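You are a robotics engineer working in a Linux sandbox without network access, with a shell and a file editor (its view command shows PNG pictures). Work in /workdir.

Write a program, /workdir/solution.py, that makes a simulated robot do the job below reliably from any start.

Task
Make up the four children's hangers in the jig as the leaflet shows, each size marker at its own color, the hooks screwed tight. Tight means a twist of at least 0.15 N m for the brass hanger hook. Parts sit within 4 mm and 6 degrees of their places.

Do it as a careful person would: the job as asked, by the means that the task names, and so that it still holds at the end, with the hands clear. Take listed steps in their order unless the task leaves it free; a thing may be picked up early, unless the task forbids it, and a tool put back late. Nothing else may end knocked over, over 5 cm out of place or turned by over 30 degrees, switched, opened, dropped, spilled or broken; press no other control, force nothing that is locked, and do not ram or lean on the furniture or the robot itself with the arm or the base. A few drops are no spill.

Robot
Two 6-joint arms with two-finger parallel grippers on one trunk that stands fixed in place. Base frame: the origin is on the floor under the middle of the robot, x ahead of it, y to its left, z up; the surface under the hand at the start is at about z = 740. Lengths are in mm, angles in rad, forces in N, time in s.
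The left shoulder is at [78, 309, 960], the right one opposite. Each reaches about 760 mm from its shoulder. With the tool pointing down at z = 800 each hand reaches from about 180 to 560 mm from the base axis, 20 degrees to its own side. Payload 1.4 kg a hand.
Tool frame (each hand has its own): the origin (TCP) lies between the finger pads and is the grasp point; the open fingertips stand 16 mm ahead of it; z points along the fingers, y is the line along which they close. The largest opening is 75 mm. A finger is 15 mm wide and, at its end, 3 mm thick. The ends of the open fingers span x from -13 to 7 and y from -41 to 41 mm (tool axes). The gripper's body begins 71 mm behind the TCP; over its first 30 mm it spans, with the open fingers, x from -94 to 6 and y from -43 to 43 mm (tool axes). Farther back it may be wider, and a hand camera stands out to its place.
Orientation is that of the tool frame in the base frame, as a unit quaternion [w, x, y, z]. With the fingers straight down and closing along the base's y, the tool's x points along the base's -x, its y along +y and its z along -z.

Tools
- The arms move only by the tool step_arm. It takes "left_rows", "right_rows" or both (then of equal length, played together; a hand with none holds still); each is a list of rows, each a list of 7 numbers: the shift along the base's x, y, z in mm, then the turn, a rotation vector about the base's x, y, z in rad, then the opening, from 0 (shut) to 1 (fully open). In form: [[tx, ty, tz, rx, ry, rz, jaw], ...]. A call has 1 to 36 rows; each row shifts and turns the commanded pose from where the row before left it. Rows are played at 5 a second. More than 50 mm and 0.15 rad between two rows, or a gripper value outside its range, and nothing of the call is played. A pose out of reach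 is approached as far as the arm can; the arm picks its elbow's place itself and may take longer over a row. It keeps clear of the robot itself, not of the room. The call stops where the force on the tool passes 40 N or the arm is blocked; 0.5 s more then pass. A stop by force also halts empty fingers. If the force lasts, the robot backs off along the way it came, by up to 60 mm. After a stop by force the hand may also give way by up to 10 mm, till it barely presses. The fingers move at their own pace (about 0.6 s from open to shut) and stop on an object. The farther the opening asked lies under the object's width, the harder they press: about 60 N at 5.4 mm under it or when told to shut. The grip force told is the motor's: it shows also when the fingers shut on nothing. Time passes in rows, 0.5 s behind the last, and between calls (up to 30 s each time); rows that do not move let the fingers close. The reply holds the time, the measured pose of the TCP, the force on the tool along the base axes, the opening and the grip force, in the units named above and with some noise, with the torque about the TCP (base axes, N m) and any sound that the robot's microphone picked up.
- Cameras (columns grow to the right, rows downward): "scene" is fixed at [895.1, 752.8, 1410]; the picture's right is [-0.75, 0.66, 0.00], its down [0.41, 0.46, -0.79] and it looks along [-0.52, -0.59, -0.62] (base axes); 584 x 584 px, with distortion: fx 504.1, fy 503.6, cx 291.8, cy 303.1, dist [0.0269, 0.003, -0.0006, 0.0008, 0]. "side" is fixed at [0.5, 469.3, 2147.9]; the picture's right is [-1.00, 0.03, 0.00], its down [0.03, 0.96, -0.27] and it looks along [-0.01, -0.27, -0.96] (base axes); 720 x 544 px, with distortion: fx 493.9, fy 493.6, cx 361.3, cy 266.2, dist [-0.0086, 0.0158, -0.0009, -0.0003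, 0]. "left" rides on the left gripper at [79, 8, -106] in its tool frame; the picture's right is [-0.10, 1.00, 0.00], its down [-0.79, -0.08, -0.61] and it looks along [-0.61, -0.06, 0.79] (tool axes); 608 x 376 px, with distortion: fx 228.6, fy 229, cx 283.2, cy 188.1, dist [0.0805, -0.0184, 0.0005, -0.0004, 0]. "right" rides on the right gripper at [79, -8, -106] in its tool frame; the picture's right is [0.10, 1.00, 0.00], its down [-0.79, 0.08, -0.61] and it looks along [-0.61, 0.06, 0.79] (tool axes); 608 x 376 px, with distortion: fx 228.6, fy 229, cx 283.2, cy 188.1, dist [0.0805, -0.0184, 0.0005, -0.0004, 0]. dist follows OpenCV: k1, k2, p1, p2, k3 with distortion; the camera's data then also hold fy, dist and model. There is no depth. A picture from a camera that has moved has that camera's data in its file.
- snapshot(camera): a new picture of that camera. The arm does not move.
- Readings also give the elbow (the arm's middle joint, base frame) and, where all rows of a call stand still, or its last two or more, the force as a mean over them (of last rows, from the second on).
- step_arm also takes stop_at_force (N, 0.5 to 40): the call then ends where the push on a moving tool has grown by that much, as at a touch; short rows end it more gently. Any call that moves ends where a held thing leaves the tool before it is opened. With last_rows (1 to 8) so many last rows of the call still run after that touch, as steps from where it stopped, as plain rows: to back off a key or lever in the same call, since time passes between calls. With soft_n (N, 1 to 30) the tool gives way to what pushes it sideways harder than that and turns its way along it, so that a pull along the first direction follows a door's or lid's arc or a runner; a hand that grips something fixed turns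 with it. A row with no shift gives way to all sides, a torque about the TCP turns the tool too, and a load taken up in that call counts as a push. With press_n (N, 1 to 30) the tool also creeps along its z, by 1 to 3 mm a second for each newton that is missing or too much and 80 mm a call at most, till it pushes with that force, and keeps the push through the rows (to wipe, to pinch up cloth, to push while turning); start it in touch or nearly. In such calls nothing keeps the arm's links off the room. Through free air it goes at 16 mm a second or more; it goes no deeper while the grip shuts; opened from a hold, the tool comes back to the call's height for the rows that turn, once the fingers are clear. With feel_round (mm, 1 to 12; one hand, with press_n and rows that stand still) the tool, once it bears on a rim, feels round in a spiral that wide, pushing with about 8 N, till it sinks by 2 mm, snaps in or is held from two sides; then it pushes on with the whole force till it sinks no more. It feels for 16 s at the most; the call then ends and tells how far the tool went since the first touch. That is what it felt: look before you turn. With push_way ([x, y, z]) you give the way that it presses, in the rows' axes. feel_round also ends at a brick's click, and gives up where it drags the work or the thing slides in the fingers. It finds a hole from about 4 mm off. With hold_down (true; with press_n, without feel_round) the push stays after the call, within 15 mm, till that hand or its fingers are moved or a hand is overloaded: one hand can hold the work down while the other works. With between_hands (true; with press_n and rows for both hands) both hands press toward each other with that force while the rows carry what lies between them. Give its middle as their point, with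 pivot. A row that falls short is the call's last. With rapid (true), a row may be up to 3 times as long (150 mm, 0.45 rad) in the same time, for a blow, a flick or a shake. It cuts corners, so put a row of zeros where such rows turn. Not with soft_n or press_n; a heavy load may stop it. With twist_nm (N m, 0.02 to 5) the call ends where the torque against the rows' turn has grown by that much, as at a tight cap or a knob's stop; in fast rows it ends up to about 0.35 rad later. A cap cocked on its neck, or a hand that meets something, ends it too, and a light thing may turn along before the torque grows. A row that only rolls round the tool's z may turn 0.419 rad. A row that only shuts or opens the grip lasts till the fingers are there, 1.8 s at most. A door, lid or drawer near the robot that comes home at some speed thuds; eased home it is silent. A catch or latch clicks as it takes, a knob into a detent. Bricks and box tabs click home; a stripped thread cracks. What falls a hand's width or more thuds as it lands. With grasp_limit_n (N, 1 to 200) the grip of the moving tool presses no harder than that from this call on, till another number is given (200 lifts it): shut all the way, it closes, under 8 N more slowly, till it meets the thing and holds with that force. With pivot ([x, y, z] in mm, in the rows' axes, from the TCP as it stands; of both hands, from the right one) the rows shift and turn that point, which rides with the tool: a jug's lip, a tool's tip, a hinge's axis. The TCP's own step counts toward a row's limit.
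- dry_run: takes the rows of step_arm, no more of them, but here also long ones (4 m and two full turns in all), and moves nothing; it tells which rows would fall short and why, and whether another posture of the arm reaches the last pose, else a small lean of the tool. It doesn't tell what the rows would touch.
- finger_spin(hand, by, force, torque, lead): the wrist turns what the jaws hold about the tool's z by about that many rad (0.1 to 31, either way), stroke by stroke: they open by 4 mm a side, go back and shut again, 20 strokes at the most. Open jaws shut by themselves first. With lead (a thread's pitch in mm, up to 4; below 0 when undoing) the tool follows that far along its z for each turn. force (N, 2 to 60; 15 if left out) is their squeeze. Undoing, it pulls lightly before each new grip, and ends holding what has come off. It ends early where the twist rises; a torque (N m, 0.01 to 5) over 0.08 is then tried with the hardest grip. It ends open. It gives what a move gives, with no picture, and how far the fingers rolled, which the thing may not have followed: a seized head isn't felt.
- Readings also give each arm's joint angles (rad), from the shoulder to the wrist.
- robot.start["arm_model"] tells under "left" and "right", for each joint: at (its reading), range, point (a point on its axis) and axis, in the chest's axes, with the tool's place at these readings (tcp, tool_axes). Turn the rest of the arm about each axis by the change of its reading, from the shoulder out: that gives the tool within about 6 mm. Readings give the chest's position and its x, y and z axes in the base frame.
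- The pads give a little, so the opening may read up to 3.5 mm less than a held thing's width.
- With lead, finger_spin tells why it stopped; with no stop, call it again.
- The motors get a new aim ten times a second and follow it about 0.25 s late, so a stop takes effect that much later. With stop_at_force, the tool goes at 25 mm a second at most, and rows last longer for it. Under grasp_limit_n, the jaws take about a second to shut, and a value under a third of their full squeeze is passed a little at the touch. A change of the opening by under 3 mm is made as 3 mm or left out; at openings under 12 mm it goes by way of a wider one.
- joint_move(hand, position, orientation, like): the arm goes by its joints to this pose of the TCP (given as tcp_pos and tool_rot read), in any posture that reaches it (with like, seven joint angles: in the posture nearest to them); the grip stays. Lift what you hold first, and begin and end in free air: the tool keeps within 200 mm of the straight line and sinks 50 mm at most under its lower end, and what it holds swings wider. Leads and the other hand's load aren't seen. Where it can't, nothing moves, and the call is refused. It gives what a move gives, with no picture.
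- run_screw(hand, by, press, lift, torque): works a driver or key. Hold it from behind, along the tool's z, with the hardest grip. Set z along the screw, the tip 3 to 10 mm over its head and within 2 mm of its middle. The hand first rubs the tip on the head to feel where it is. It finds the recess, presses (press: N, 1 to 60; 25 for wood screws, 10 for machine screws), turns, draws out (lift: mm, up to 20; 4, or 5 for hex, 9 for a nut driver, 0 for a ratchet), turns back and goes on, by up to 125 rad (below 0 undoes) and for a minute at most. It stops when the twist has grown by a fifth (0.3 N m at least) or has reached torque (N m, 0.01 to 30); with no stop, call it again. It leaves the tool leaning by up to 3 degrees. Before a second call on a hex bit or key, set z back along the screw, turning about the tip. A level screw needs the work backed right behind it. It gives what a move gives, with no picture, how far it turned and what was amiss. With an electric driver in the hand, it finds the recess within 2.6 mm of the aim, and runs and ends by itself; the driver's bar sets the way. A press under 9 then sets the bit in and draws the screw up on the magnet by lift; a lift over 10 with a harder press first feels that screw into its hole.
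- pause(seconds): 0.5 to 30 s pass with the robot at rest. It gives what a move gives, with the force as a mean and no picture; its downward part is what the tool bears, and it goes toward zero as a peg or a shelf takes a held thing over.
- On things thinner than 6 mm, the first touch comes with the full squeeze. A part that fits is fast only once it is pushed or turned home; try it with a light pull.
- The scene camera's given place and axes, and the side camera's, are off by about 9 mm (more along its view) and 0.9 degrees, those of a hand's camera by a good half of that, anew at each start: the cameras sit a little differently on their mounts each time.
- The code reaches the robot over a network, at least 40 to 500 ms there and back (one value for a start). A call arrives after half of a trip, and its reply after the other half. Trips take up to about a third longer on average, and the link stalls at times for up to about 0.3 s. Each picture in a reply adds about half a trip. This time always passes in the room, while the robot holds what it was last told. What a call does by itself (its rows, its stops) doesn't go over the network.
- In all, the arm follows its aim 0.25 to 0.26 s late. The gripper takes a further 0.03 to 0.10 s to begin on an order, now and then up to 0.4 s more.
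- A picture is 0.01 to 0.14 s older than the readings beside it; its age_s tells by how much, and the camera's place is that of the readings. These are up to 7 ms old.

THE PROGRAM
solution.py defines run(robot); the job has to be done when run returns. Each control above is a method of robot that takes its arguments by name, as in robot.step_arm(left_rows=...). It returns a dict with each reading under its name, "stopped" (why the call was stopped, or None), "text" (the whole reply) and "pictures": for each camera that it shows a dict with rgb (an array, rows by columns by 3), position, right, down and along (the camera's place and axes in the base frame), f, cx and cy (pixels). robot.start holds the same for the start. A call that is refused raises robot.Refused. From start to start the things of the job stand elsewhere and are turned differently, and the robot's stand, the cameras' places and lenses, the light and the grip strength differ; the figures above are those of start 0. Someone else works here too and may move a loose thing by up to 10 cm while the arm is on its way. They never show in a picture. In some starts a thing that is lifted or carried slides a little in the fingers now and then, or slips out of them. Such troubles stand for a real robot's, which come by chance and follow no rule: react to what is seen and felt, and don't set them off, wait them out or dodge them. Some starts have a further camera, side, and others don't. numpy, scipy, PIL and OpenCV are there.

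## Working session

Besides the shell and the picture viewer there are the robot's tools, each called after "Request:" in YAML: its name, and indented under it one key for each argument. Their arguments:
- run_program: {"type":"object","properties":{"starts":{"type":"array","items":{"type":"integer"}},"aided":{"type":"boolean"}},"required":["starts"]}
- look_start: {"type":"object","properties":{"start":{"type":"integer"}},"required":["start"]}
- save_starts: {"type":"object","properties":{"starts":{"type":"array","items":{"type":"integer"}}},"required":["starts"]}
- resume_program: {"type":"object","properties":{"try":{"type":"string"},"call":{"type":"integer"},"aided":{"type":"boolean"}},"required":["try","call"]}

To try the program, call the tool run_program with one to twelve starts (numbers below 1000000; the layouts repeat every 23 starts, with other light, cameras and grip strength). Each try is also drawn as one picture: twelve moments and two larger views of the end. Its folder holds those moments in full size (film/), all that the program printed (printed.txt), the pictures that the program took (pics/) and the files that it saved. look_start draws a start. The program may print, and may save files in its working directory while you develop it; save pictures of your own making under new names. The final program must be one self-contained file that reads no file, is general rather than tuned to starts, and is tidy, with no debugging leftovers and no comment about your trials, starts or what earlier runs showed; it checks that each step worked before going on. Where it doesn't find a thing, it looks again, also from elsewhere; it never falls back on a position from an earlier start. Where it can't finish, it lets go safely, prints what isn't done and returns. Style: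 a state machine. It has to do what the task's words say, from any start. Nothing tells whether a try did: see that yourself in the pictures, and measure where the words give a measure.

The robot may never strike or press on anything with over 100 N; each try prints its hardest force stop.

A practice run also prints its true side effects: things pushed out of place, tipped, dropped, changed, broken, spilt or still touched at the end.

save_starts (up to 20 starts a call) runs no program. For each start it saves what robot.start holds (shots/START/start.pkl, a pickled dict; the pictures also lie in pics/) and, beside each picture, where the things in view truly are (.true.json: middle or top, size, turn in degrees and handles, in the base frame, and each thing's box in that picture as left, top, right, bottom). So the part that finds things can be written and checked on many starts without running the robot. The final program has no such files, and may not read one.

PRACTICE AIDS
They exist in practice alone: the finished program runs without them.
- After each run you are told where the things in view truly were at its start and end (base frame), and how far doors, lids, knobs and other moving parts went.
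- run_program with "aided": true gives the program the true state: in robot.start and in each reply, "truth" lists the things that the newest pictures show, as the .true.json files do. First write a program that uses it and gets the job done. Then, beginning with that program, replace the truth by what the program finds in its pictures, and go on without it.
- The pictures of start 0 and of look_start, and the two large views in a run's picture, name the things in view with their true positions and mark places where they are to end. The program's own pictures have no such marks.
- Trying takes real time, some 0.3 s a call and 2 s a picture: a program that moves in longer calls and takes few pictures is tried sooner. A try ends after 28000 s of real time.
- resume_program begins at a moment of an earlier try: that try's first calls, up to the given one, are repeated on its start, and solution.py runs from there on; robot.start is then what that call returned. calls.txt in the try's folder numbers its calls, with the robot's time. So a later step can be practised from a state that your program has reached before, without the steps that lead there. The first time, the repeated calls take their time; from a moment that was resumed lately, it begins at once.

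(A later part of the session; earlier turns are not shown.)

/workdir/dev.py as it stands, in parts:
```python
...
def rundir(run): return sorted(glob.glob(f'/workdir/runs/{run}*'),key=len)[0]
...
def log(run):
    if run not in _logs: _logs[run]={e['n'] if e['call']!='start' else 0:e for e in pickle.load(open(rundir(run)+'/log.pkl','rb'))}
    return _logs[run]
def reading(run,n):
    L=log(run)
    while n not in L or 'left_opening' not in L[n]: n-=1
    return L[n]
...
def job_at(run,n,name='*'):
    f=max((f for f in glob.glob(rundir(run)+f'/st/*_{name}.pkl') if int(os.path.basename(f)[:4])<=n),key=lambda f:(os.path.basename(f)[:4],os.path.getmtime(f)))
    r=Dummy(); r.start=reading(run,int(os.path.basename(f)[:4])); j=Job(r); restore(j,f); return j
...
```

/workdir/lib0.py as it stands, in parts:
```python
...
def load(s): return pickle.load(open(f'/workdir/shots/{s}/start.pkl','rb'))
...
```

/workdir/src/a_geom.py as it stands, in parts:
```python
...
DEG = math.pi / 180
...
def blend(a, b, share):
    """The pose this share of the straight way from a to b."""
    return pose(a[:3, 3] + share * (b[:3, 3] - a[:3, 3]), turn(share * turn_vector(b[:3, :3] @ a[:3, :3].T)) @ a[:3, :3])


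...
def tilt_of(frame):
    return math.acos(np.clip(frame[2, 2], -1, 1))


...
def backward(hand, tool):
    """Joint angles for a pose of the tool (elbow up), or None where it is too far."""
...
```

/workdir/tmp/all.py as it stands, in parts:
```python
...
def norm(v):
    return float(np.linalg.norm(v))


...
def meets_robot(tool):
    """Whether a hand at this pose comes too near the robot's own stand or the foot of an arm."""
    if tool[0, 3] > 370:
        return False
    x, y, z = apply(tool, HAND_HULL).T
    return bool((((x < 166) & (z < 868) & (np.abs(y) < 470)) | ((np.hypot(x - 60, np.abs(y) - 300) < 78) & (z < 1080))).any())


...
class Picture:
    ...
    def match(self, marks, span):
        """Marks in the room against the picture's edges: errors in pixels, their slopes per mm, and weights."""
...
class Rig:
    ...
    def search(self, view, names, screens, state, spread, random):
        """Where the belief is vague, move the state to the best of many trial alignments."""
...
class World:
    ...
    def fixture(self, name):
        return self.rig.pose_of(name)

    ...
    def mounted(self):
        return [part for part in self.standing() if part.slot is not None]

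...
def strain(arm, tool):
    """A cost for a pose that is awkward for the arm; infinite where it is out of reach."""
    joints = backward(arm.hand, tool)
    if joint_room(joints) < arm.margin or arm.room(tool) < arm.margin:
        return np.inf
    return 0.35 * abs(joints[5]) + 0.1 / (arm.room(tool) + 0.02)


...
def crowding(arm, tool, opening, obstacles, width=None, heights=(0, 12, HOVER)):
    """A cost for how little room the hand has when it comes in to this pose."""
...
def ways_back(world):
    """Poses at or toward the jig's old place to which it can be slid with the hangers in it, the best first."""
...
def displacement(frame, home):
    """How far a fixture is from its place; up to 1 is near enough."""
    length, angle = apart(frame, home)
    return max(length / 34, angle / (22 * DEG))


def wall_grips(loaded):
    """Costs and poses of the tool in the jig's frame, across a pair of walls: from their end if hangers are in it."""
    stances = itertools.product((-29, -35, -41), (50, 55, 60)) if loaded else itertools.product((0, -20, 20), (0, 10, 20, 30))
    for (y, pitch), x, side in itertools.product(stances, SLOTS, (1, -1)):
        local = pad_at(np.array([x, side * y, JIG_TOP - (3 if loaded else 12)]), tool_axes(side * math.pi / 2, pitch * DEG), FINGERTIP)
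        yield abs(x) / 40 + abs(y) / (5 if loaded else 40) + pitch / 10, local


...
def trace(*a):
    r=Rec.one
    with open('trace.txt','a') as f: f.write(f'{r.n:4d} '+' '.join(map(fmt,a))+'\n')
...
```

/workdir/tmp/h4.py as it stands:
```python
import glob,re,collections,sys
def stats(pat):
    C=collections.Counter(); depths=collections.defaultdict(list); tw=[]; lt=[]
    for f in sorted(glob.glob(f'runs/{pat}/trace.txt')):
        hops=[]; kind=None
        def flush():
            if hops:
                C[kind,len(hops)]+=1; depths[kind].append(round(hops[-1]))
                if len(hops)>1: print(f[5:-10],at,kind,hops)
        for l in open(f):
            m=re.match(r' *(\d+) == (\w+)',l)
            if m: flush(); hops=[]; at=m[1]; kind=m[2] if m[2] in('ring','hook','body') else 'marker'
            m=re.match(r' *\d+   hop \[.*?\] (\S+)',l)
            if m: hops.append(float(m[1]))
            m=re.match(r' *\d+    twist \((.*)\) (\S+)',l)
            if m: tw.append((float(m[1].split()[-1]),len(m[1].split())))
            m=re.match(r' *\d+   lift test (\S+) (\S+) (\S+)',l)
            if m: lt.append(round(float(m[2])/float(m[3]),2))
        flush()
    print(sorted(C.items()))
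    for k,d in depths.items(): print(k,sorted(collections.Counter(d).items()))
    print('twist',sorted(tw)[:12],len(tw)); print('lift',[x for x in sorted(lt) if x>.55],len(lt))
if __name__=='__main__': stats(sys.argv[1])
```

```bash
cd /workdir && cat > tmp/k1.py <<'E'
from dev import *
r='030_start41'
last=None
for n in range(899,1050):
    e=log(r)[n]; tr=e.get('truth') or []
    tcp=np.array(reading(r,n)['left_tcp_pos'])
    if e['call']!='snapshot': continue
    hs=[t for t in tr if 'hook' in t['name'] and norm(np.array(t['centre'])-tcp)<50]
    bs=[t for t in tr if 'marker' in t['name']]
    if hs:
        h=min(hs,key=lambda t:norm(np.array(t['centre'])-tcp)); m=min(bs,key=lambda t:norm(np.array(t['centre'])-h['centre'])) if bs else None
        print(n,(np.array(h['centre'])-tcp).round(),'tilt',h['tilt'],h['yaw'], m and (np.array(h['centre'])-m['centre'],m['tilt']))
    else: print(n,'none',len(tr))
E
python3 -c "exec(open('tmp/k1.py').read())" | cut -c1-130; python3 tmp/h4.py '030_*' | cut -c1-220 | head -40
```

```text
899 none 16
903 none 16
911 [  4.  -0. -42.] tilt 1 4.0 (array([  21., -249.,   -7.]), 0)
913 [  1.   2. -40.] tilt 4 27.0 (array([-1., -1., 67.]), 0)
919 [  0.   4. -38.] tilt 6 26.0 (array([ 4., -1., 55.]), 3)
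921 [ -2.   4. -40.] tilt 6 26.0 (array([-1.,  0., 62.]), 0)
928 [ -2.   4. -38.] tilt 6 26.0 (array([-3.,  0., 55.]), 1)
930 [ -2.   3. -40.] tilt 7 26.0 (array([-6., -1., 63.]), 0)
935 [ -4.   3. -38.] tilt 8 26.0 (array([ 1.,  3., 55.]), 1)
937 [ -5.   3. -39.] tilt 8 26.0 (array([-4.,  3., 63.]), 0)
946 [ -5.   3. -38.] tilt 8 26.0 (array([-6., -3., 48.]), 0)
948 [ -6.   3. -39.] tilt 8 26.0 (array([-6., -4., 57.]), 0)
953 [ -5.   2. -38.] tilt 8 26.0 (array([-8.,  1., 48.]), 1)
955 [ -5.   1. -40.] tilt 8 26.0 (array([-7.,  2., 56.]), 0)
963 [ -5.   3. -38.] tilt 7 26.0 (array([-6., -2., 48.]), 0)
965 [ -5.   2. -39.] tilt 8 26.0 (array([-5., -2., 57.]), 0)
974 [ -5.   1. -38.] tilt 7 26.0 (array([-10.,  -1.,  48.]), 0)
976 [ -5.   1. -40.] tilt 8 26.0 (array([-9.,  0., 57.]), 0)
980 [-12. -11. -37.] tilt 29 43.0 (array([-65.,  -4.,  25.]), 0)
982 [-20.   2. -35.] tilt 33 -4.0 (array([-58., -21.,  28.]), 0)
984 [ -5.  16. -35.] tilt 30 -56.0 (array([-33.,  26.,  24.]), 0)
986 [-12.  12. -34.] tilt 33 -44.0 (array([-19.,  25.,  40.]), 0)
988 [-20.  -4. -36.] tilt 33 10.0 (array([-32.,  -1.,  36.]), 0)
990 [-11. -19. -36.] tilt 33 65.0 (array([-19., -25.,  38.]), 0)
992 [ -5.   1. -40.] tilt 7 27.0 (array([-5.,  3., 68.]), 0)
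994 [  2.   1. -39.] tilt 5 30.0 (array([-5., -1., 69.]), 0)
1000 [  4.  -0. -38.] tilt 6 30.0 (array([-1., -2., 56.]), 2)
1002 [  3.  -0. -40.] tilt 5 30.0 (array([-2.,  0., 64.]), 1)
1010 [  4.   1. -37.] tilt 6 30.0 (array([-6., -2., 55.]), 4)
1012 [  2.   0. -39.] tilt 5 30.0 (array([-13.,  -3.,  63.]), 4)
1019 [  4.   0. -38.] tilt 6 30.0 (array([-8.,  0., 55.]), 6)
1021 [  3.   0. -39.] tilt 5 30.0 (array([-11.,   0.,  64.]), 6)
1030 [  3.   1. -38.] tilt 6 30.0 (array([-14.,  -5.,  49.]), 7)
1032 [  3.  -0. -39.] tilt 5 30.0 (array([-16.,  -6.,  57.]), 8)
1046 none 16
1048 none 16
030_start24 959 hook [1.37, 1.25, 1.43, 1.09, 1.2, 2.09]
030_start24 1171 hook [2.56, 8.97, 3.28, 2.84, 3.07, 1.76, 2.64, 2.04, 1.86, 0.91, 1.92, 2.38, 1.22, 2.3, 2.19, 1.52, 2.05, 3.12, 1.35, 8.55, 2.23, 2.37]
030_start26 505 marker [2.86, 2.5, 21.78]
030_start27 412 ring [1.05, 30.2]
030_start27 479 ring [3.5, 3.47, 3.23, 3.37, 3.45, 3.48, 30.19]
030_start27 629 marker [0.54, 21.01]
030_start28 411 ring [1.94, 2.04, 1.83, 1.69, 30.75]
030_start28 661 marker [0.59, 22.98]
030_start28 938 hook [1.6, 2.17, 2.33]
030_start28 1087 hook [3.2, 3.32, 4.44]
030_start31 417 ring [0.78, 0.35, -0.15, -0.35, 2.43, 2.3, 28.54]
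030_start31 541 ring [2.46, 2.0, 30.38]
030_start31 652 marker [2.42, 1.75, 21.61]
030_start31 861 hook [2.72, 2.89, 2.85, 2.6, 2.47, 2.53, 2.42, 2.24, 1.82, 2.91]
030_start31 1295 hook [1.06, 0.58, 1.12, 0.77, 0.94, 1.6, 1.08, 1.24, 1.18, 2.06]
030_start33 909 hook [-0.94, -0.53, -0.2, -0.33, -0.13, -0.19, 0.05, 0.28, 0.2, 0.09, 0.48, 0.06, 0.17, 0.23, 6.45, 1.2]
030_start34 322 ring [0.43, 1.08, 0.11, 0.21, 0.09, 0.61, 22.67]
030_start34 1545 marker [1.67, 1.88, 22.21]
030_start34 1870 hook [0.11, 1.25]
030_start36 666 ring [2.44, 3.15, 31.49]
030_start36 1155 hook [1.45, 1.52, 2.13]
030_start36 1321 hook [2.16, 2.31]
030_start39 342 ring [1.4, 0.54, 0.42, 0.23, 0.31, 0.52, 0.53]
030_start39 549 ring [1.25, 1.2, 0.38, 0.5, 0.67, 0.59, 29.52]
030_start39 1954 marker [1.85, 22.24]
030_start39 2032 hook [6.02, 5.34, 6.71]
030_start39 2394 hook [1.57, 1.86]
030_start41 294 ring [1.91, 29.19]
030_start41 374 marker [-0.4, -0.9, -0.5, -0.6, -0.61, -0.87, -0.63, -0.39, 21.74]
030_start41 895 hook [-0.91, -0.85, -0.27, 6.61, 6.25, 6.02, 6.46, 0.77, 1.13, 0.87, 6.71]
[(('hook', 1), 30), (('hook', 2), 3), (('hook', 3), 4), (('hook', 6), 1), (('hook', 10), 2), (('hook', 11), 1), (('hook', 16), 1), (('hook', 22), 1), (('marker', 1), 39), (('marker', 2), 3), (('marker', 3), 3), (('marker
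ring [(1, 1), (23, 1), (29, 6), (30, 20), (31, 18), (32, 4)]
marker [(20, 2), (21, 8), (22, 27), (23, 8), (24, 1)]
hook [(0, 2), (1, 9), (2, 21), (3, 5), (4, 3), (5, 1), (7, 2)]
twist [(0.26, 6), (0.27, 8), (0.28, 6), (0.28, 8), (0.28, 8), (0.29, 7), (0.29, 7), (0.29, 7), (0.29, 7), (0.29, 7), (0.29, 8), (0.29, 9)] 41
lift [0.57, 0.58, 0.59, 0.6, 0.61, 0.63, 0.68, 0.7, 0.7, 0.7, 0.71, 0.73, 0.73, 0.76, 0.8, 0.97, 0.99, 1.02, 1.07, 1.09, 1.13, 1.15, 1.15, 1.2, 1.2, 1.21, 1.23, 1.23, 1.24, 1.25, 1.26, 1.26, 1.3, 1.31, 1.34, 1.35, 1.35, 
```

```bash
cd /workdir && ls runs | sed 's/_start.*//' | uniq -c | tail -12 | tr '\n' ' '; cat > tmp/k2.py <<'E'
import glob,re,sys,collections,numpy as np
rows=[]
for pat in sys.argv[1:]:
  for d in sorted(glob.glob('/workdir/runs/'+pat)):
    try: T=open(d+'/trace.txt').read().split('\n')
    except Exception: continue
    cur=None
    for l in T:
        m=re.match(r'\s*(\d+) pick (\w+) (\w+) \[(.*?)\] (\d+) ([\d.]+) \[(.*?)\]',l)
        if m:
            at=np.array(m[4].split(),float); z=np.array(m[7].split(),float)
            cur=dict(run=d[14:],n=int(m[1]),hand=m[2],kind=m[3] if m[3] in('ring','hook','body') else 'marker',cost=float(m[6]),h=round(float(np.hypot(z[0],z[1])),1),reach=int(np.hypot(at[0]-58,at[1]-309*(1 if m[2]=='left' else -1))),z=at[2],hops=[]); rows.append(cur)
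        m=re.match(r'\s*(\d+)   hop \[(.*?)\] ([-\d.]+) \[(.*?)\]',l)
        if m and cur: cur['hops'].append((m[2],float(m[3]),m[4]))
S=collections.defaultdict(list)
for r in rows:
    if r['hops']: S[(r['kind'],r['hand'],r['h'] if r['hand']=='left' else 0)].append(len(r['hops']))
for k in sorted(S): print(k,sorted(S[k]))
for r in rows:
    if len(r['hops'])>3: print(r['run'],r['n'],r['kind'],r['hand'],r['h'],r['cost'],r['reach'],r['z'],len(r['hops']),'first',r['hops'][0][1:],'last',r['hops'][-1][:2])
E
python3 tmp/k2.py '02[2-9]_*' '030_*'
```

```text
      1 019       3 020       8 021      12 022      12 023       4 024       1 025       1 026       1 027       1 028       1 029      12 030 ('hook', 'left', 0.1) [1, 1, 1, 1, 1, 1, 1, 1, 1, 1, 1, 1, 1, 1, 1, 1, 1, 1, 2, 2, 3, 3, 3, 3, 3, 3]
('hook', 'left', 0.3) [1, 1]
('hook', 'left', 0.5) [11]
('hook', 'right', 0) [1, 1, 1, 1, 1, 1, 1, 1, 1, 1, 1, 1, 1, 1, 1, 1, 1, 1, 1, 1, 1, 1, 1, 1, 1, 1, 1, 1, 1, 1, 1, 1, 1, 1, 1, 1, 1, 1, 1, 1, 1, 1, 1, 1, 1, 1, 1, 1, 1, 1, 1, 1, 1, 1, 1, 1, 1, 1, 1, 1, 1, 1, 1, 1, 1, 1, 1, 1, 2, 2, 2, 2, 2, 2, 2, 3, 3, 3, 3, 3, 3, 3, 3, 3, 3, 3, 3, 3, 3, 3, 3, 3, 3, 3, 3, 4, 5, 6, 7, 7, 7, 8, 8, 10, 10, 16, 16, 22, 22, 22, 22]
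('marker', 'left', 0.0) [1, 1, 1, 1, 1, 1, 1, 1, 1, 1, 1, 1, 1, 1, 1, 1, 1, 1, 1, 1, 1, 1, 1, 1, 1, 1, 1, 1, 1, 1, 1, 1, 1, 1, 1, 1, 1, 1, 1, 1, 1, 1, 1, 1, 1, 1, 1, 1, 1, 1, 1, 1, 1, 1, 1, 1, 1, 2, 2, 2, 3, 3, 5, 5, 9]
('marker', 'left', 0.2) [1]
('marker', 'left', 0.3) [1, 1, 1, 1, 1, 1, 1, 1, 1, 1, 3, 4]
('marker', 'left', 0.4) [1, 1, 1, 1, 1, 1, 1, 1, 1, 1, 2, 2, 2, 2, 2, 2, 3, 4, 4, 5, 6]
('marker', 'left', 0.5) [1, 1]
('marker', 'left', 0.6) [1, 1, 1, 1, 1, 1, 1, 1, 2]
('ring', 'left', 0.0) [1, 1, 1, 1, 1, 1, 1, 1, 1, 1, 1, 1, 1, 1, 1, 1, 1, 1, 1, 1, 1, 1, 1, 1, 1, 1, 1, 1, 1, 1, 1, 1, 1, 1, 1, 1, 1, 1, 1, 1, 1, 1, 1, 1, 1, 1, 1, 1, 1, 1, 1, 1, 1, 1, 1, 1, 1, 1, 1, 1, 1, 1, 1, 1, 1, 1, 1, 1, 1, 1, 1, 1, 1, 1, 1, 1, 1, 1, 1, 1, 2, 2, 3, 3, 3, 3, 3, 3, 3, 5, 5, 5, 7, 7]
('ring', 'left', 0.3) [1, 1]
('ring', 'left', 0.4) [1, 1, 1, 1, 1, 1, 1, 1, 1, 1]
('ring', 'left', 0.5) [1, 1]
('ring', 'left', 0.6) [1, 1, 1, 7, 7, 7, 7, 7]
022_start13 1085 hook right 0.5 3.6 587 748.1 22 first (0.07, '-0.9 0.2 -0.1') last ('-0. -3.7', 3.56)
022_start3 1215 hook right 0.2 3.2 560 744.1 22 first (3.84, '-2.1 -0.5 -3.8') last ('-0. -3.7', 5.88)
022_start5 747 hook right 0.1 2.5 568 743.8 4 first (1.55, ' 0. -1.3 -1.6') last ('1. 1.7', 1.61)
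022_start5 926 hook right 0.3 2.2 509 749.0 7 first (1.75, '-1.6 -0.2 -1.7') last (' 1. -1.7', 1.64)
022_start6 1223 hook right 0.4 1.4 455 747.6 7 first (0.67, ' 0.1 -0.4 -0.7') last (' 1. -1.7', 0.8)
023_start1 297 ring left 0.0 0.0 447 744.6 5 first (2.91, '-1.3 0.9') last ('-1. -1.7', 29.82)
023_start12 1318 hook right 0.1 0.0 464 752.5 8 first (2.0, ' 0.1 0.2 -2. ') last ('0 0', 2.23)
023_start14 1154 hook right 0.4 1.4 513 748.8 8 first (0.81, '-2. 0.3 -0.8') last ('0 0', 1.03)
023_start19 442 ring left 0.6 5.5 619 752.6 7 first (1.53, '3.3 0.5') last (' 1. -1.7', 29.82)
023_start19 784 marker left 0.0 0.0 406 748.1 5 first (2.28, '-0.9 -0. ') last ('-1. -1.7', 21.01)
023_start20 461 ring left 0.0 0.0 406 744.6 7 first (1.59, '-0.6 0.8') last (' 1. -1.7', 12.02)
023_start22 543 marker left 0.3 2.0 554 756.1 4 first (0.72, '0.6 0.7') last ('1. 1.7', 21.72)
023_start22 986 hook right 0.1 0.0 476 746.8 5 first (0.73, ' 0.5 0.6 -0.7') last ('-1. -1.7', 2.18)
023_start25 600 marker left 0.4 2.8 595 756.1 4 first (0.61, '1.6 0.1') last ('1. 1.7', 22.52)
023_start25 898 hook right 0.1 0.0 350 747.2 16 first (4.64, '-0.7 1.7 -4.6') last ('-3.7 0. ', 6.6)
023_start25 1252 hook right 0.1 0.0 358 747.0 22 first (2.27, ' 0.3 -0.2 -2.4') last ('-0. -3.7', 2.68)
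023_start30 448 marker left 0.4 2.8 610 756.1 4 first (1.88, '1.7 1.2') last ('1. 1.7', 22.69)
024_start1 284 ring left 0.0 0.0 441 744.6 5 first (1.9, '-0.6 -0.1') last ('-1. -1.7', 31.3)
024_start1 560 marker left 0.0 0.0 444 748.1 5 first (3.11, '-0.4 0.3') last ('-1. -1.7', 22.17)
024_start20 608 marker left 0.4 2.8 605 756.1 6 first (1.51, '2. 0.8') last ('-1. 1.7', 21.42)
024_start20 935 hook right 0.4 5.0 570 744.8 7 first (1.0, ' 0.2 -0.3 -1. ') last (' 1. -1.7', 2.5)
024_start25 491 marker left 0.4 2.0 578 756.1 5 first (2.21, '-0.2 1.2') last ('-1. -1.7', 22.84)
030_start24 963 hook right 0.1 0.0 488 752.7 6 first (1.37, '-0.6 0.3 -1.4') last ('-1. 1.7', 2.09)
030_start24 1175 hook right 0.1 0.7 414 745.5 22 first (2.56, '-1.6 -0. -2.5') last ('-0. -3.7', 2.37)
030_start27 484 ring left 0.0 0.0 447 744.6 7 first (3.5, '-1.5 -0.1') last (' 1. -1.7', 30.19)
030_start28 416 ring left 0.0 0.0 436 744.6 5 first (1.94, '-1.8 -0.7') last ('-1. -1.7', 30.75)
030_start31 421 ring left 0.6 5.5 632 752.6 7 first (0.78, '3.8 0.7') last (' 1. -1.7', 28.54)
030_start31 865 hook right 0.1 0.0 423 754.3 10 first (2.72, ' 0.5 -0.5 -2.7') last ('-2. 0.', 2.91)
030_start31 1299 hook right 0.1 0.8 421 751.7 10 first (1.06, ' 0.2 -1.1 -1.1') last ('-2. 0.', 2.06)
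030_start33 913 hook right 0.1 0.0 479 752.8 16 first (-0.94, ' 0.6 -0.6 1. ') last ('-3.7 0. ', 1.2)
030_start34 327 ring left 0.6 5.5 621 752.6 7 first (0.43, ' 1.1 -0.3') last (' 1. -1.7', 22.67)
030_start39 347 ring left 0.6 5.5 627 752.6 7 first (1.4, ' 4.4 -0.3') last (' 1. -1.7', 0.53)
030_start39 554 ring left 0.6 5.5 627 752.6 7 first (1.25, ' 5.2 -2.3') last (' 1. -1.7', 29.52)
030_start41 378 marker left 0.0 0.0 506 756.1 9 first (-0.4, '-0.4 0.4') last ('2. 0.', 21.74)
030_start41 899 hook left 0.5 5.0 568 787.1 11 first (-0.91, '7.3 0. 1.1') last ('1. 1.7', 6.71)
```

```bash
cd /workdir && ls runs/030_start24 | tr '\n' ' '; ls runs/030_start24/pics 2>/dev/null | wc -l; cat > tmp/k3.py <<'E'
from dev import *
def rel(r,a,b):
    T=open(rundir(r)+'/trace.txt').read().split('\n'); m0=None
    print(r)
    for l in T:
        if l[:4].strip().isdigit() and a<=int(l[:4])<=b and ('from the side' in l or 'load hook' in l): print(l[:135])
        if '  hop' in l and a<=int(l[:4])<=b:
            n=int(l[:4])+1; e=log(r)[n]; tcp=np.array(reading(r,n)['left_tcp_pos']); tr=e.get('truth') or []
            hs=[t for t in tr if 'hook' in t['name'] and norm(np.array(t['centre'])-tcp)<50]; bs=[t for t in tr if 'marker' in t['name']]
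            m=min(bs,key=lambda t:norm(np.array(t['centre'])[:2]-tcp[:2])); m0=np.array(m['centre']) if m0 is None else m0
            h=hs[0] if hs else None
            print(l[:32],'| marker',np.array(m['centre'])-m0,m['tilt'],'| hook',h and (list(np.array(h['centre'])-m['centre']),h['tilt']))
np.set_printoptions(legacy='1.25')
rel('030_start24',1150,1360); rel('030_start33',890,1050)
E
python3 -c "exec(open('tmp/k3.py').read())" | cut -c1-140
```

```text
calls.txt film.png log.pkl printed.txt solution.py st trace.txt 0
030_start24
1184   load hook 12.80 ((0.19 [-1.8 0.3 -0.1 0. -0.2 0.2]) (0.70 [-1.9 -0.2 -2.7 0.6 0.7 -0.6])) 10
1187   load hook 12.80 ((0.46 [ 0.1 0. -0.1 -0. 0.1 0. ]) (0.62 [ 1.3 -0.7 -2. -1.7 0.6 -0.7])) 10
1195   from the side 0.47 [ 0.2 1.8 -1. -2.8 -0.9 -1.1]
1198   load hook 2.90 ((0.48 [ 0.6 -0.3 -0.1 0.1 0.4 -0. ]) (0.71 [ 0.4 -0.3 0.7 -0. -8.1 4.6])) 10
1200   load hook 2.90 ((0.72 [-0. 0.1 -0. -0.2 -0.1 0. ]) (0.72 [-0.9 0.1 0.3 0.1 -2.9 0.2])) 2
1206   hop [0 0] 2.56 [-1.6 -0.  | marker [0. 0. 0.] 0 | hook ([1.0, 3.0, 55.0], 12)
1217   hop [2. 0.] 8.97 [-5.1 -0 | marker [1. 0. 0.] 0 | hook ([-4.0, 2.0, 48.0], 12)
1227   hop [-2. 0.] 3.28 [ 0.8 0 | marker [1. 0. 0.] 0 | hook ([2.0, 4.0, 55.0], 12)
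1236   hop [1. 1.7] 2.84 [-0.4 - | marker [1. 0. 0.] 0 | hook ([1.0, 1.0, 55.0], 12)
1246   hop [-1. -1.7] 3.07 [-1.6 | marker [0. 0. 0.] 0 | hook ([1.0, 5.0, 55.0], 12)
1252   hop [-1. 1.7] 1.76 [ 2.7  | marker [0. 0. 0.] 0 | hook ([5.0, 2.0, 56.0], 12)
1261   hop [ 1. -1.7] 2.64 [-1.2 | marker [1. 0. 0.] 0 | hook ([0.0, 5.0, 55.0], 12)
1280   load hook 2.90 ((0.65 [ 0. -0.2 -0. 0.2 0.1 0.2]) (0.59 [ 1.1 0.1 -1.2 -0.1 2.3 1.3])) 2
1282   hop [0 0] 2.04 [-0.4 -0.5 | marker [0. 0. 0.] 0 | hook ([2.0, 2.0, 55.0], 12)
1288   hop [2. 0.] 1.86 [-2.9 -1 | marker [0. 0. 0.] 0 | hook ([-1.0, 2.0, 55.0], 12)
1295   hop [-2. 0.] 0.91 [ 2.7 1 | marker [1. 0. 0.] 0 | hook ([4.0, 4.0, 56.0], 11)
1303   hop [1. 1.7] 1.92 [-1. -2 | marker [1. 0. 0.] 0 | hook ([0.0, 1.0, 55.0], 11)
1312   hop [-1. -1.7] 2.38 [-2.1 | marker [1. 0. 0.] 0 | hook ([-1.0, 5.0, 55.0], 12)
1321   hop [-1. 1.7] 1.22 [ 3.1  | marker [1. 0. 0.] 0 | hook ([4.0, 1.0, 56.0], 11)
1330   hop [ 1. -1.7] 2.30 [-3.  | marker [1. 0. 0.] 0 | hook ([-2.0, 4.0, 55.0], 12)
1336   hop [3.7 0. ] 2.19 [-4.1  | marker [1. 0. 0.] 0 | hook ([-3.0, 1.0, 55.0], 11)
1342   hop [-3.7 0. ] 1.52 [ 5.2 | marker [1. 0. 0.] 0 | hook ([6.0, 4.0, 56.0], 11)
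1351   hop [3.2 1.8] 2.05 [-2.6  | marker [ 1. -1.  0.] 0 | hook ([-1.0, -1.0, 55.0], 12)
030_start33
 926   load hook 12.90 ((0.78 [ 0. -0.2 -0. -0. -0.2 0. ]) (0.93 [ 2. -0.3 -3.2 0.1 -0. 0.2])) 2
 930   load hook 12.90 ((0.67 [ 0.2 -0. 0.2 -0. -0.4 0.1]) (0.92 [ 1.6 -0. -2.3 -0. -0.6 0.3])) 2
 938   from the side 0.70 [-1. 1.9 -0.8 -3. -1.1 0.8]
 941   load hook 2.70 ((0.43 [-0.7 -0.2 -0. 0.3 0. 0.2]) (0.71 [ 3.8 -0.7 -4. 0.6 7.7 1.6])) 10
 943   load hook 2.70 ((0.69 [-0.1 0. -0. -0.1 -0. 0.3]) (0.68 [-2.4 2.2 2.7 -2.1 -3.5 1.3])) 2
 949   hop [0 0] -0.94 [ 0.6 -0. | marker [0. 0. 0.] 0 | hook ([0.0, 2.0, 55.0], 8)
 955   hop [2. 0.] -0.53 [2.8 0. | marker [0. 0. 0.] 0 | hook ([-2.0, 2.0, 55.0], 5)
 964   hop [-2. 0.] -0.20 [ 1.4  | marker [0. 0. 0.] 0 | hook ([-3.0, 2.0, 55.0], 2)
 973   hop [1. 1.7] -0.33 [-2.7  | marker [0. 0. 0.] 0 | hook ([-8.0, 0.0, 55.0], 2)
 979   hop [-1. -1.7] -0.13 [2.4 | marker [0. 0. 0.] 0 | hook ([-3.0, 4.0, 55.0], 1)
 988   hop [-1. 1.7] -0.19 [ 1.2 | marker [0. 0. 0.] 0 | hook ([-4.0, 0.0, 55.0], 1)
 996   hop [ 1. -1.7] 0.05 [-0.5 | marker [0. 0. 0.] 0 | hook ([-6.0, 4.0, 55.0], 1)
1015   load hook 2.70 ((0.54 [ 0.4 -0. 0. -0.5 -0.4 -0.3]) (0.55 [-3.5 -0.3 -1. -0.1 -5.7 -0. ])) 2
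1021   hop [0 0] 0.28 [-0. 1. -0 | marker [0. 0. 0.] 0 | hook ([-4.0, 3.0, 55.0], 0)
1030   hop [2. 0.] 0.20 [-2.7 0. | marker [0. 0. 0.] 0 | hook ([-6.0, 4.0, 55.0], 0)
1039   hop [-2. 0.] 0.09 [ 2. -0 | marker [0. 0. 0.] 0 | hook ([-2.0, 2.0, 55.0], 0)
1048   hop [1. 1.7] 0.48 [-2.4 - | marker [0. 0. 0.] 0 | hook ([-6.0, 0.0, 55.0], 0)
```

```bash
cd /workdir && cat > tmp/k4.py <<'E'
from dev import *
import re,dev
np.set_printoptions(legacy='1.25')
out=[]
for d in sorted(glob.glob('runs/030_*')+glob.glob('runs/024_*')):
    r=os.path.basename(d); T=open(d+'/trace.txt').read().split('\n'); cur=None; L=pickle.load(open(d+'/log.pkl','rb')); L={e['n']:e for e in L}
    for i,l in enumerate(T):
        if 'from the side' in l: cur=dict(run=r,side=l[21:],rot=0,shift=np.zeros(3),hops=0,q=[]); out.append(cur)
        if 'STATE screw' in l or 'SETBACK' in l: cur=None
        if cur is None: continue
        if 'load hook' in l and not cur['hops']:
            f=re.findall(r'\(([\d.]+) \[(.*?)\]',l); m=re.search(r'merits \((.*)\)',T[i+1])
            k=int(np.argmax(np.array(m[1].split(),float))) if m else -1
            cur['q'].append((f[0][0],f[1][0],k))
            if k in(0,1): v=np.array(f[k][1].split(),float); cur['rot']+=v[4]; cur['shift']+=v[:3]
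            else: cur['rot']=np.nan
            cur['n']=int(l[:4])
        if '  hop' in l:
            if not cur['hops']:
                n=cur['n']; e=L[n]; tcp=np.array(L[n-1]['left_tcp_pos']) if 'left_tcp_pos' in L[n-1] else None
                hs=[t for t in e.get('truth') or [] if 'hook' in t['name'] and norm(np.array(t['centre'])-tcp)<50]
                cur['tilt']=hs[0]['tilt'] if hs else None
            cur['hops']+=1
for c in sorted(out,key=lambda c:abs(np.nan_to_num(c['rot'],nan=99))):
    if c['hops']: print(c['run'][1:3]+c['run'][9:],'rot %.1f'%c['rot'],c['shift'].round(),'tilt',c['tilt'],'hops',c['hops'],*c['q'][0])
E
python3 -c "exec(open('tmp/k4.py').read())" | cut -c1-140
```

```text
2412 rot 0.0 [-0.  0.  0.] tilt None hops 2 0.88 0.86 0
2420 rot 0.0 [-1. -1. -0.] tilt None hops 1 0.74 0.78 0
3029 rot 0.0 [-0.  0.  0.] tilt 1 hops 1 0.46 0.48 0
2412 rot 0.1 [0. 0. 0.] tilt 1 hops 1 0.76 0.79 0
3024 rot -0.1 [0. 0. 0.] tilt 3 hops 6 0.53 0.58 0
241 rot 0.3 [ 0. -0.  0.] tilt 1 hops 3 0.76 0.75 0
3024 rot 0.3 [ 1. -1. -0.] tilt 1 hops 1 0.64 0.72 0
3029 rot 0.3 [ 0. -0. -0.] tilt 1 hops 1 0.63 0.68 0
3029 rot -0.3 [-1. -0.  0.] tilt None hops 1 0.56 0.47 0
3031 rot -0.3 [-1.  0.  0.] tilt 1 hops 1 0.73 0.72 0
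2420 rot 0.4 [ 0.  0. -0.] tilt 0 hops 1 0.80 0.79 0
3026 rot 0.4 [ 1. -0.  0.] tilt None hops 1 0.53 0.65 0
3028 rot 0.4 [ 0. -0. -0.] tilt 1 hops 1 0.72 0.74 0
3039 rot 0.4 [0. 1. 0.] tilt 2 hops 2 0.83 0.83 0
241 rot 0.5 [-0.  1. -0.] tilt None hops 1 0.57 0.49 0
2420 rot 0.5 [ 0.  0. -0.] tilt 1 hops 7 0.68 0.66 0
2425 rot 0.5 [1. 1. 0.] tilt 2 hops 1 0.74 0.74 0
2425 rot 0.5 [ 0.  0. -0.] tilt 0 hops 1 0.77 0.71 0
3026 rot 0.5 [-0.  1.  0.] tilt 1 hops 1 0.69 0.81 0
3031 rot 0.5 [-0.  2. -0.] tilt None hops 1 0.72 0.78 0
3032 rot 0.5 [1. 1. 0.] tilt 1 hops 1 0.78 0.81 0
2412 rot 0.6 [ 0.  0. -0.] tilt 1 hops 1 0.76 0.76 0
3034 rot 0.6 [1. 1. 0.] tilt 1 hops 2 0.72 0.69 0
3036 rot 0.6 [ 0.  1. -0.] tilt 0 hops 3 0.86 0.89 0
3024 rot 0.7 [2. 0. 0.] tilt None hops 1 0.84 0.90 0
3031 rot 0.7 [1. 0. 0.] tilt 4 hops 10 0.57 0.62 0
3032 rot 0.7 [ 0.  1. -0.] tilt None hops 1 0.90 0.91 0
3033 rot 0.7 [ 0.  1. -0.] tilt 0 hops 1 0.58 0.68 0
3034 rot 0.7 [ 2. -1.  0.] tilt 1 hops 1 0.88 0.88 0
3036 rot 0.8 [1. 1. 0.] tilt None hops 2 0.74 0.79 0
3028 rot 0.9 [ 1.  1. -0.] tilt 1 hops 1 0.83 0.84 0
2420 rot 1.1 [ 1.  0. -0.] tilt 0 hops 1 0.74 0.78 0
3028 rot 1.2 [-1.  2.  0.] tilt None hops 3 0.52 0.88 1
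3033 rot 1.2 [ 1.  0. -0.] tilt 0 hops 1 0.78 0.77 0
3032 rot 1.3 [ 2.  1. -0.] tilt 1 hops 1 0.86 0.89 0
3033 rot 1.4 [ 1.  0. -0.] tilt None hops 1 0.66 0.58 0
3031 rot 1.5 [ 2.  1. -0.] tilt 3 hops 10 0.72 0.72 0
3039 rot 1.5 [-0.  3.  0.] tilt 2 hops 3 0.34 0.77 1
3026 rot 2.0 [2. 2. 3.] tilt 1 hops 1 0.58 0.83 1
3026 rot 2.3 [2. 1. 1.] tilt 1 hops 1 0.60 0.76 1
3036 rot 3.4 [ 1.  1. -0.] tilt 1 hops 1 0.50 0.73 1
2425 rot 3.8 [ 2. -1. -3.] tilt None hops 2 0.66 0.90 1
3033 rot 7.7 [ 4. -1. -4.] tilt 7 hops 16 0.43 0.71 1
3024 rot -8.2 [ 0. -0.  1.] tilt 11 hops 22 0.48 0.71 1
```

```bash
cd /workdir && grep -n "jig at\|slide\|SETBACK\|STATE put_jig\|STATE finish" runs/030_start31/trace.txt | cut -c1-200; echo; grep -n "jig at\|slide\|SETBACK\|STATE put_jig" runs/030_start24/trace.txt | cut -c1-200; cat tmp/j4.py; grep -h "slide " runs/030_*/trace.txt | cut -c1-100
```

```text
21:  74 jig at [415.9 216.7 10.8] [46.9] to ([328. 216. 85.8] [0.8]) edge 251.00
22:  77 slide left [-33. 0.5 50. ] {jig:0.05} [0. 0. 0. 0. 0. 0.] [-86.5 15.8 0. 0. 0. 75. ]
23:  77 SETBACK the jig is not where it was (slide_jig)
27:  85 jig at [486. 189.9 10.9] [297.3] to ([336. 224. 85.9] [0.]) edge 251.00
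28:  88 slide left [-33. 0.5 50. ] {jig:0.77 mat:1.00} [-0. -0.1 0. 0. 0. -0. ] [-140.8 61.9 0. 0. 0. 75. ]
51: 126 jig at [333.9 221.1 87.4] [0.3] to None edge 251.00
433: 816 SETBACK the hook slipped out of the fingers (hand_over travel follow send check_load)
667:1556 SETBACK no free way for the left hand (hand_over travel)
722:1754 STATE put_jig_back 3085 cpu 150
723:1754 STATE finish 3085 cpu 153

21:  72 jig at [481.3 203.9 -12.1] [291.7] to ([408. 184. -87.1] [0.]) edge 299.00
22:  75 slide left [-33. -0.5 50. ] {jig:0.81 rack:1.00} [-0. -0.1 0. 0. 0. 0. ] [-67.5 -34.9 0. 0. 0. -75. ]
44: 110 jig at [410.6 184.7 -87.9] [0.1] to None edge 299.00
277: 515 SETBACK the green is not where it was (carry pick look_again)
651:1399 SETBACK the hook's thread does not take (start_hook)
754:1741 STATE put_jig_back 2978 cpu 200
755:1749 slide right [-33. -29.2 58.6] {jig:0.21} [0. 0. 0. 0. 0. 0.] [-14.2 71.9 0. 0. 0. 75.4]
756:1749 SETBACK the jig is not where it was (slide_jig)
765:1781 STATE put_jig_back 3062 cpu 207
766:1785 slide right [-33. -29.2 58.6] {jig:0.27} [0. 0. 0. 0. 0. 0.] [-13.9 71.9 0. 0. 0. 75.3]
767:1785 SETBACK the jig is not where it was (slide_jig)
776:1817 STATE put_jig_back 3142 cpu 215
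777:1821 slide right [-33. -29.2 58.6] {jig:0.29} [0. 0. 0. 0. 0. 0.] [-13.5 72.1 0. 0. 0. 75.2]
778:1821 SETBACK the jig is not where it was (slide_jig)
787:1854 STATE put_jig_back 3223 cpu 222
788:1858 slide right [-33. -29.2 58.6] {jig:0.46} [ 0. 0. 0. 0. 0. -0.] [-13.2 72.2 0. 0. 0. 75.2]
833:1938 STATE put_jig_back 3358 cpu 230
from dev import *
import dev,re
def home_of_run(run):
    l=[l for l in open(rundir(run)+'/trace.txt') if 'jig at' in l][0]
    x,y,a=map(float,re.search(r'\[(.*?)\]',l).group(1).split()); return flat_pose(x,y,TABLE,a*DEG)
for d in sorted(glob.glob('runs/'+os.environ['PAT'])):
    run=os.path.basename(d); j=job_at(run,9999); w=j.world; j.jig_home=home=home_of_run(run); out=[]; t=time.time()
    def slide(arm,local,goal):
        start=w.fixture('jig')
        for o in w.arms.values():
            if o is not arm: o.read=o.command=o.as_read(pose((230, 100 + 380 * SIDE[o.hand], 1000), tool_axes(0)))
        arm.opening=42
        out.append('%s %s p%d route %s -> %.1f'%(arm.hand,local[:3,3].round(),180-tilt_of(local)/DEG+.5,arm.route(shifted(start@local,EZ*45)) is not None,displacement(goal,home)))
        w.rig.place("jig", SHAPES["jig"], (goal[0, 3], goal[1, 3], heading(goal[:3, 0])), Rig.PLACE / 2)
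    dev.slide_jig=slide; dev.find_again=lambda *a:None
    d0=displacement(w.fixture('jig'),home)
    while j.put_jig_back()!=j.finish: pass
    print(run,'%.1f'%d0,out,'%.0fs'%(time.time()-t),{p.anchor for p in w.mounted()}); dev._logs.clear()
  75 slide left [-33. -0.5 50. ] {jig:0.81 rack:1.00} [-0. -0.1 0. 0. 0. 0. ] [-67.5 -34.9 0. 0. 0. 
1749 slide right [-33. -29.2 58.6] {jig:0.21} [0. 0. 0. 0. 0. 0.] [-14.2 71.9 0. 0. 0. 75.4]
1785 slide right [-33. -29.2 58.6] {jig:0.27} [0. 0. 0. 0. 0. 0.] [-13.9 71.9 0. 0. 0. 75.3]
1821 slide right [-33. -29.2 58.6] {jig:0.29} [0. 0. 0. 0. 0. 0.] [-13.5 72.1 0. 0. 0. 75.2]
1858 slide right [-33. -29.2 58.6] {jig:0.46} [ 0. 0. 0. 0. 0. -0.] [-13.2 72.2 0. 0. 0. 75.2]
  75 slide left [-33. -0.5 50. ] {jig:0.73 rack:0.85 mat:0.81} [-0.1 -0. 0. 0. 0. 0. ] [-22.4 -30.5 
  75 slide left [-33. 0.5 50. ] {jig:0.66} [-0.1 -0. 0. 0. 0. -0. ] [-104.8 79.8 0. 0. 0. 67.5]
  79 slide left [33. 0.5 50. ] {jig:0.75} [-0.1 0. 0. 0. 0. -0. ] [ 46.5 4.9 0. 0. 0. -37.5]
1458 slide left [-33. 41.3 58.6] {jig:0.60} [0. 0. 0. 0. 0. 0.] [-32.3 -30.6 0. 0. 0. 37.7]
  75 slide left [-33. -0.5 50. ] {jig:0.73 rack:0.96 mat:0.61} [ 0.1 -0. 0. 0. 0. -0. ] [ -3.4 -76.1
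1312 slide left [-33. -29.2 58.6] {jig:0.63} [ 0. 0. 0. 0. 0. -0.] [ 4.2 74.8 0. 0. 0. 0.8]
  77 slide left [-33. 0.5 50. ] {jig:0.05} [0. 0. 0. 0. 0. 0.] [-86.5 15.8 0. 0. 0. 75. ]
  88 slide left [-33. 0.5 50. ] {jig:0.77 mat:1.00} [-0. -0.1 0. 0. 0. -0. ] [-140.8 61.9 0. 0. 0. 7
  75 slide left [-33. 0.5 50. ] {jig:0.71} [-0. 0. 0. 0. 0. 0.] [-44.3 41.6 0. 0. 0. 45. ]
1390 slide left [33. 29.2 58.6] {jig:0.68} [0. 0. 0. 0. 0. 0.] [ 4.5 -50.9 0. 0. 0. -43.9]
  75 slide left [-33. -0.5 50. ] {jig:0.81} [ 0. -0. 0. 0. 0. 0.] [ 8. 19.9 0. 0. 0. 75. ]
1574 slide left [ 33. -29.2 58.6] {jig:0.71 mat:0.96} [-0. 0. 0. 0. 0. 0.] [-12.8 3.4 0. 0. 0. -44.7
1643 slide right [33. 29.2 58.6] {jig:0.64 rack:0.83} [-0. 0. 0. 0. 0. 0.] [ -9.3 -1.5 0. 0. 0. -33.
  75 slide left [33. -0.5 50. ] {jig:0.80} [-0. 0. 0. 0. 0. -0.] [94.1 85.6 0. 0. 0. 67.5]
2205 slide left [ 33. -29.2 58.6] {jig:0.53 mat:0.81} [-0. -0. 0. 0. 0. 0.] [-42. 41.9 0. 0. 0. -40.
2293 slide left [ 99. -29.2 58.6] {jig:0.60 mat:0.87} [ 0. -0. 0. 0. 0. 0.] [-44.4 -16.1 0. 0. 0. -2
 151 slide left [-33. 0.5 50. ] {jig:0.73} [ 0. 0. 0. 0. 0. -0.] [31.2 42.7 0. 0. 0. 60. ]
1660 slide left [33. 29.2 58.6] {jig:0.61 rack:0.93} [-0.1 -0.1 0. 0. 0. -0. ] [-42.1 4.1 0. 0. 0. -
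  75 slide left [-33. 0.5 50. ] {jig:0.74} [0. 0.1 0. 0. 0. 0. ] [-22.6 -12.4 0. 0. 0. 75. ]
2596 slide left [33. 29.3 58.6] {jig:0.63 rack:1.00 mat:0.55} [-0.1 -0. 0. 0. 0. -0. ] [ 16.2 -19.1 
```

View /workdir/runs/030_start31/film.png

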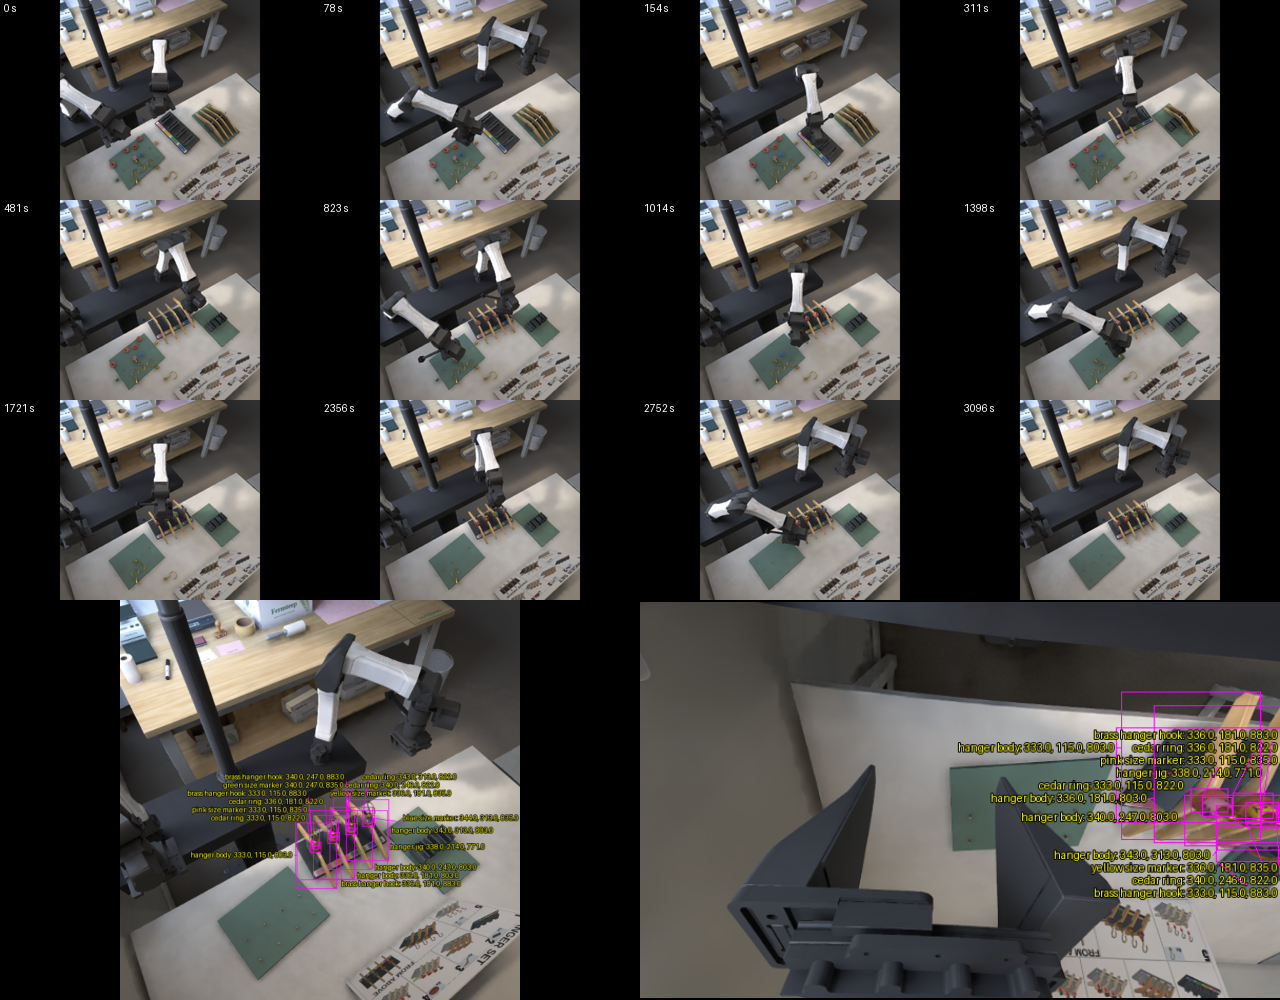

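```bash
cd /workdir && cat > tmp/k5.py <<'E'
from dev import *
j=job_at('030_start31',9999,'put_jig_back'); w=j.world; start=w.fixture('jig'); print(w.jig_home[:2,3])
G=list(ways_back(w)); print(len(G),[round(displacement(g,w.jig_home),1) for g in G][::6])
for arm in (j.left,j.right):
    for c,l in wall_grips(True):
        s=strain(arm,start@l)
        if s<np.inf:
            hangers=[p.solid for p in w.mounted()]
            print(arm.hand,l[:3,3].round(),round(180-tilt_of(l)/DEG),round(s,1),crowding(arm,start@l,42.,hangers),[int(strain(arm,blend(start,w.jig_home,k)@l)<np.inf) for k in (.1,.2,.3,.4,.6,1)])
l=[l for c,l in wall_grips(True)]
for x in l[:8]: 
    t=start@x; print(t[:3,3].round(),t[:3,2],meets_robot(t),backward('left',t),backward('right',t))
E
python3 -c "exec(open('tmp/k5.py').read())" | cut -c1-170; grep -n "def meets_robot" -A14 src/*.py | cut -d- -f3- | cut -c1-170; grep -n "LIMITS\|RANGE" src/a_geom.py | head -3
```

```text
[486.  189.9]
19 [0.4, 0.7, 1.3, 3.5]
[359. 121. 799.] [-0.8  0.  -0.6] False [ 0.4  1.1  1.1  1.8  1.3 -2.9] None
[300. 123. 799.] [ 0.8 -0.  -0.6] True [ 0.9  0.2  2.8 -0.4  2.2  0.6] [1.3 0.8 1.5 0.5 2.4 1.2]
[362. 187. 799.] [-0.8  0.  -0.6] False [ 0.3  1.   1.2  1.7  1.4 -3. ] None
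[303. 189. 799.] [ 0.8 -0.  -0.6] True [ 0.6  0.   2.9 -0.6  2.   0.4] [1.3 1.1 1.  0.8 2.4 1.2]
[365. 253. 799.] [-0.8  0.  -0.6] False [ 0.1  1.   1.3  1.7  1.5 -3.1] None
[306. 255. 799.] [ 0.8 -0.  -0.6] True [ 0.3 -0.   3.1 -0.7  1.7  0.1] None
[368. 319. 799.] [-0.8  0.  -0.6] False [-0.   1.   1.3  1.7  1.6  3.1] None
[309. 321. 799.] [ 0.8 -0.  -0.6] True [-0.2 -0.   3.1 -0.7  1.4 -0.1] None
src/c_models.py:114:def meets_robot(tool):
    """Whether a hand at this pose comes too near the robot's own stand or the foot of an arm."""
    if tool[0, 3] > 370:
        return False
    x, y, z = apply(tool, HAND_HULL).T
    return bool((((x < 166) & (z < 868) & (np.abs(y) < 470)) | ((np.hypot(x - 60, np.abs(y) - 300) < 78) & (z < 1080))).any())


SOLID_FINGERS = {side: solid_finger(side) for side in (-1, 1)}
SOLID_HANDS = {hand: solid_hand(hand) for hand in HANDS}
SOLID_WRIST = Shape([lathe([(33, -30), (33, 80)], None, 14, 8), box(-112, -30, -44, 44, -36, 36, None, 14)])
HAND_HULL = np.vstack([apply(frame, shape.points) for shape, frame in hand_solids("left", np.eye(4), WIDEST)])[::3]
FINGERS = {side: finger_shape(side) for side in (-1, 1)}
PALM = Shape([box(-94, 10, -62, 62, -101, -50, "dark")])
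PEGS_ALONE = Shape(mat_shape().pieces[1:])
```

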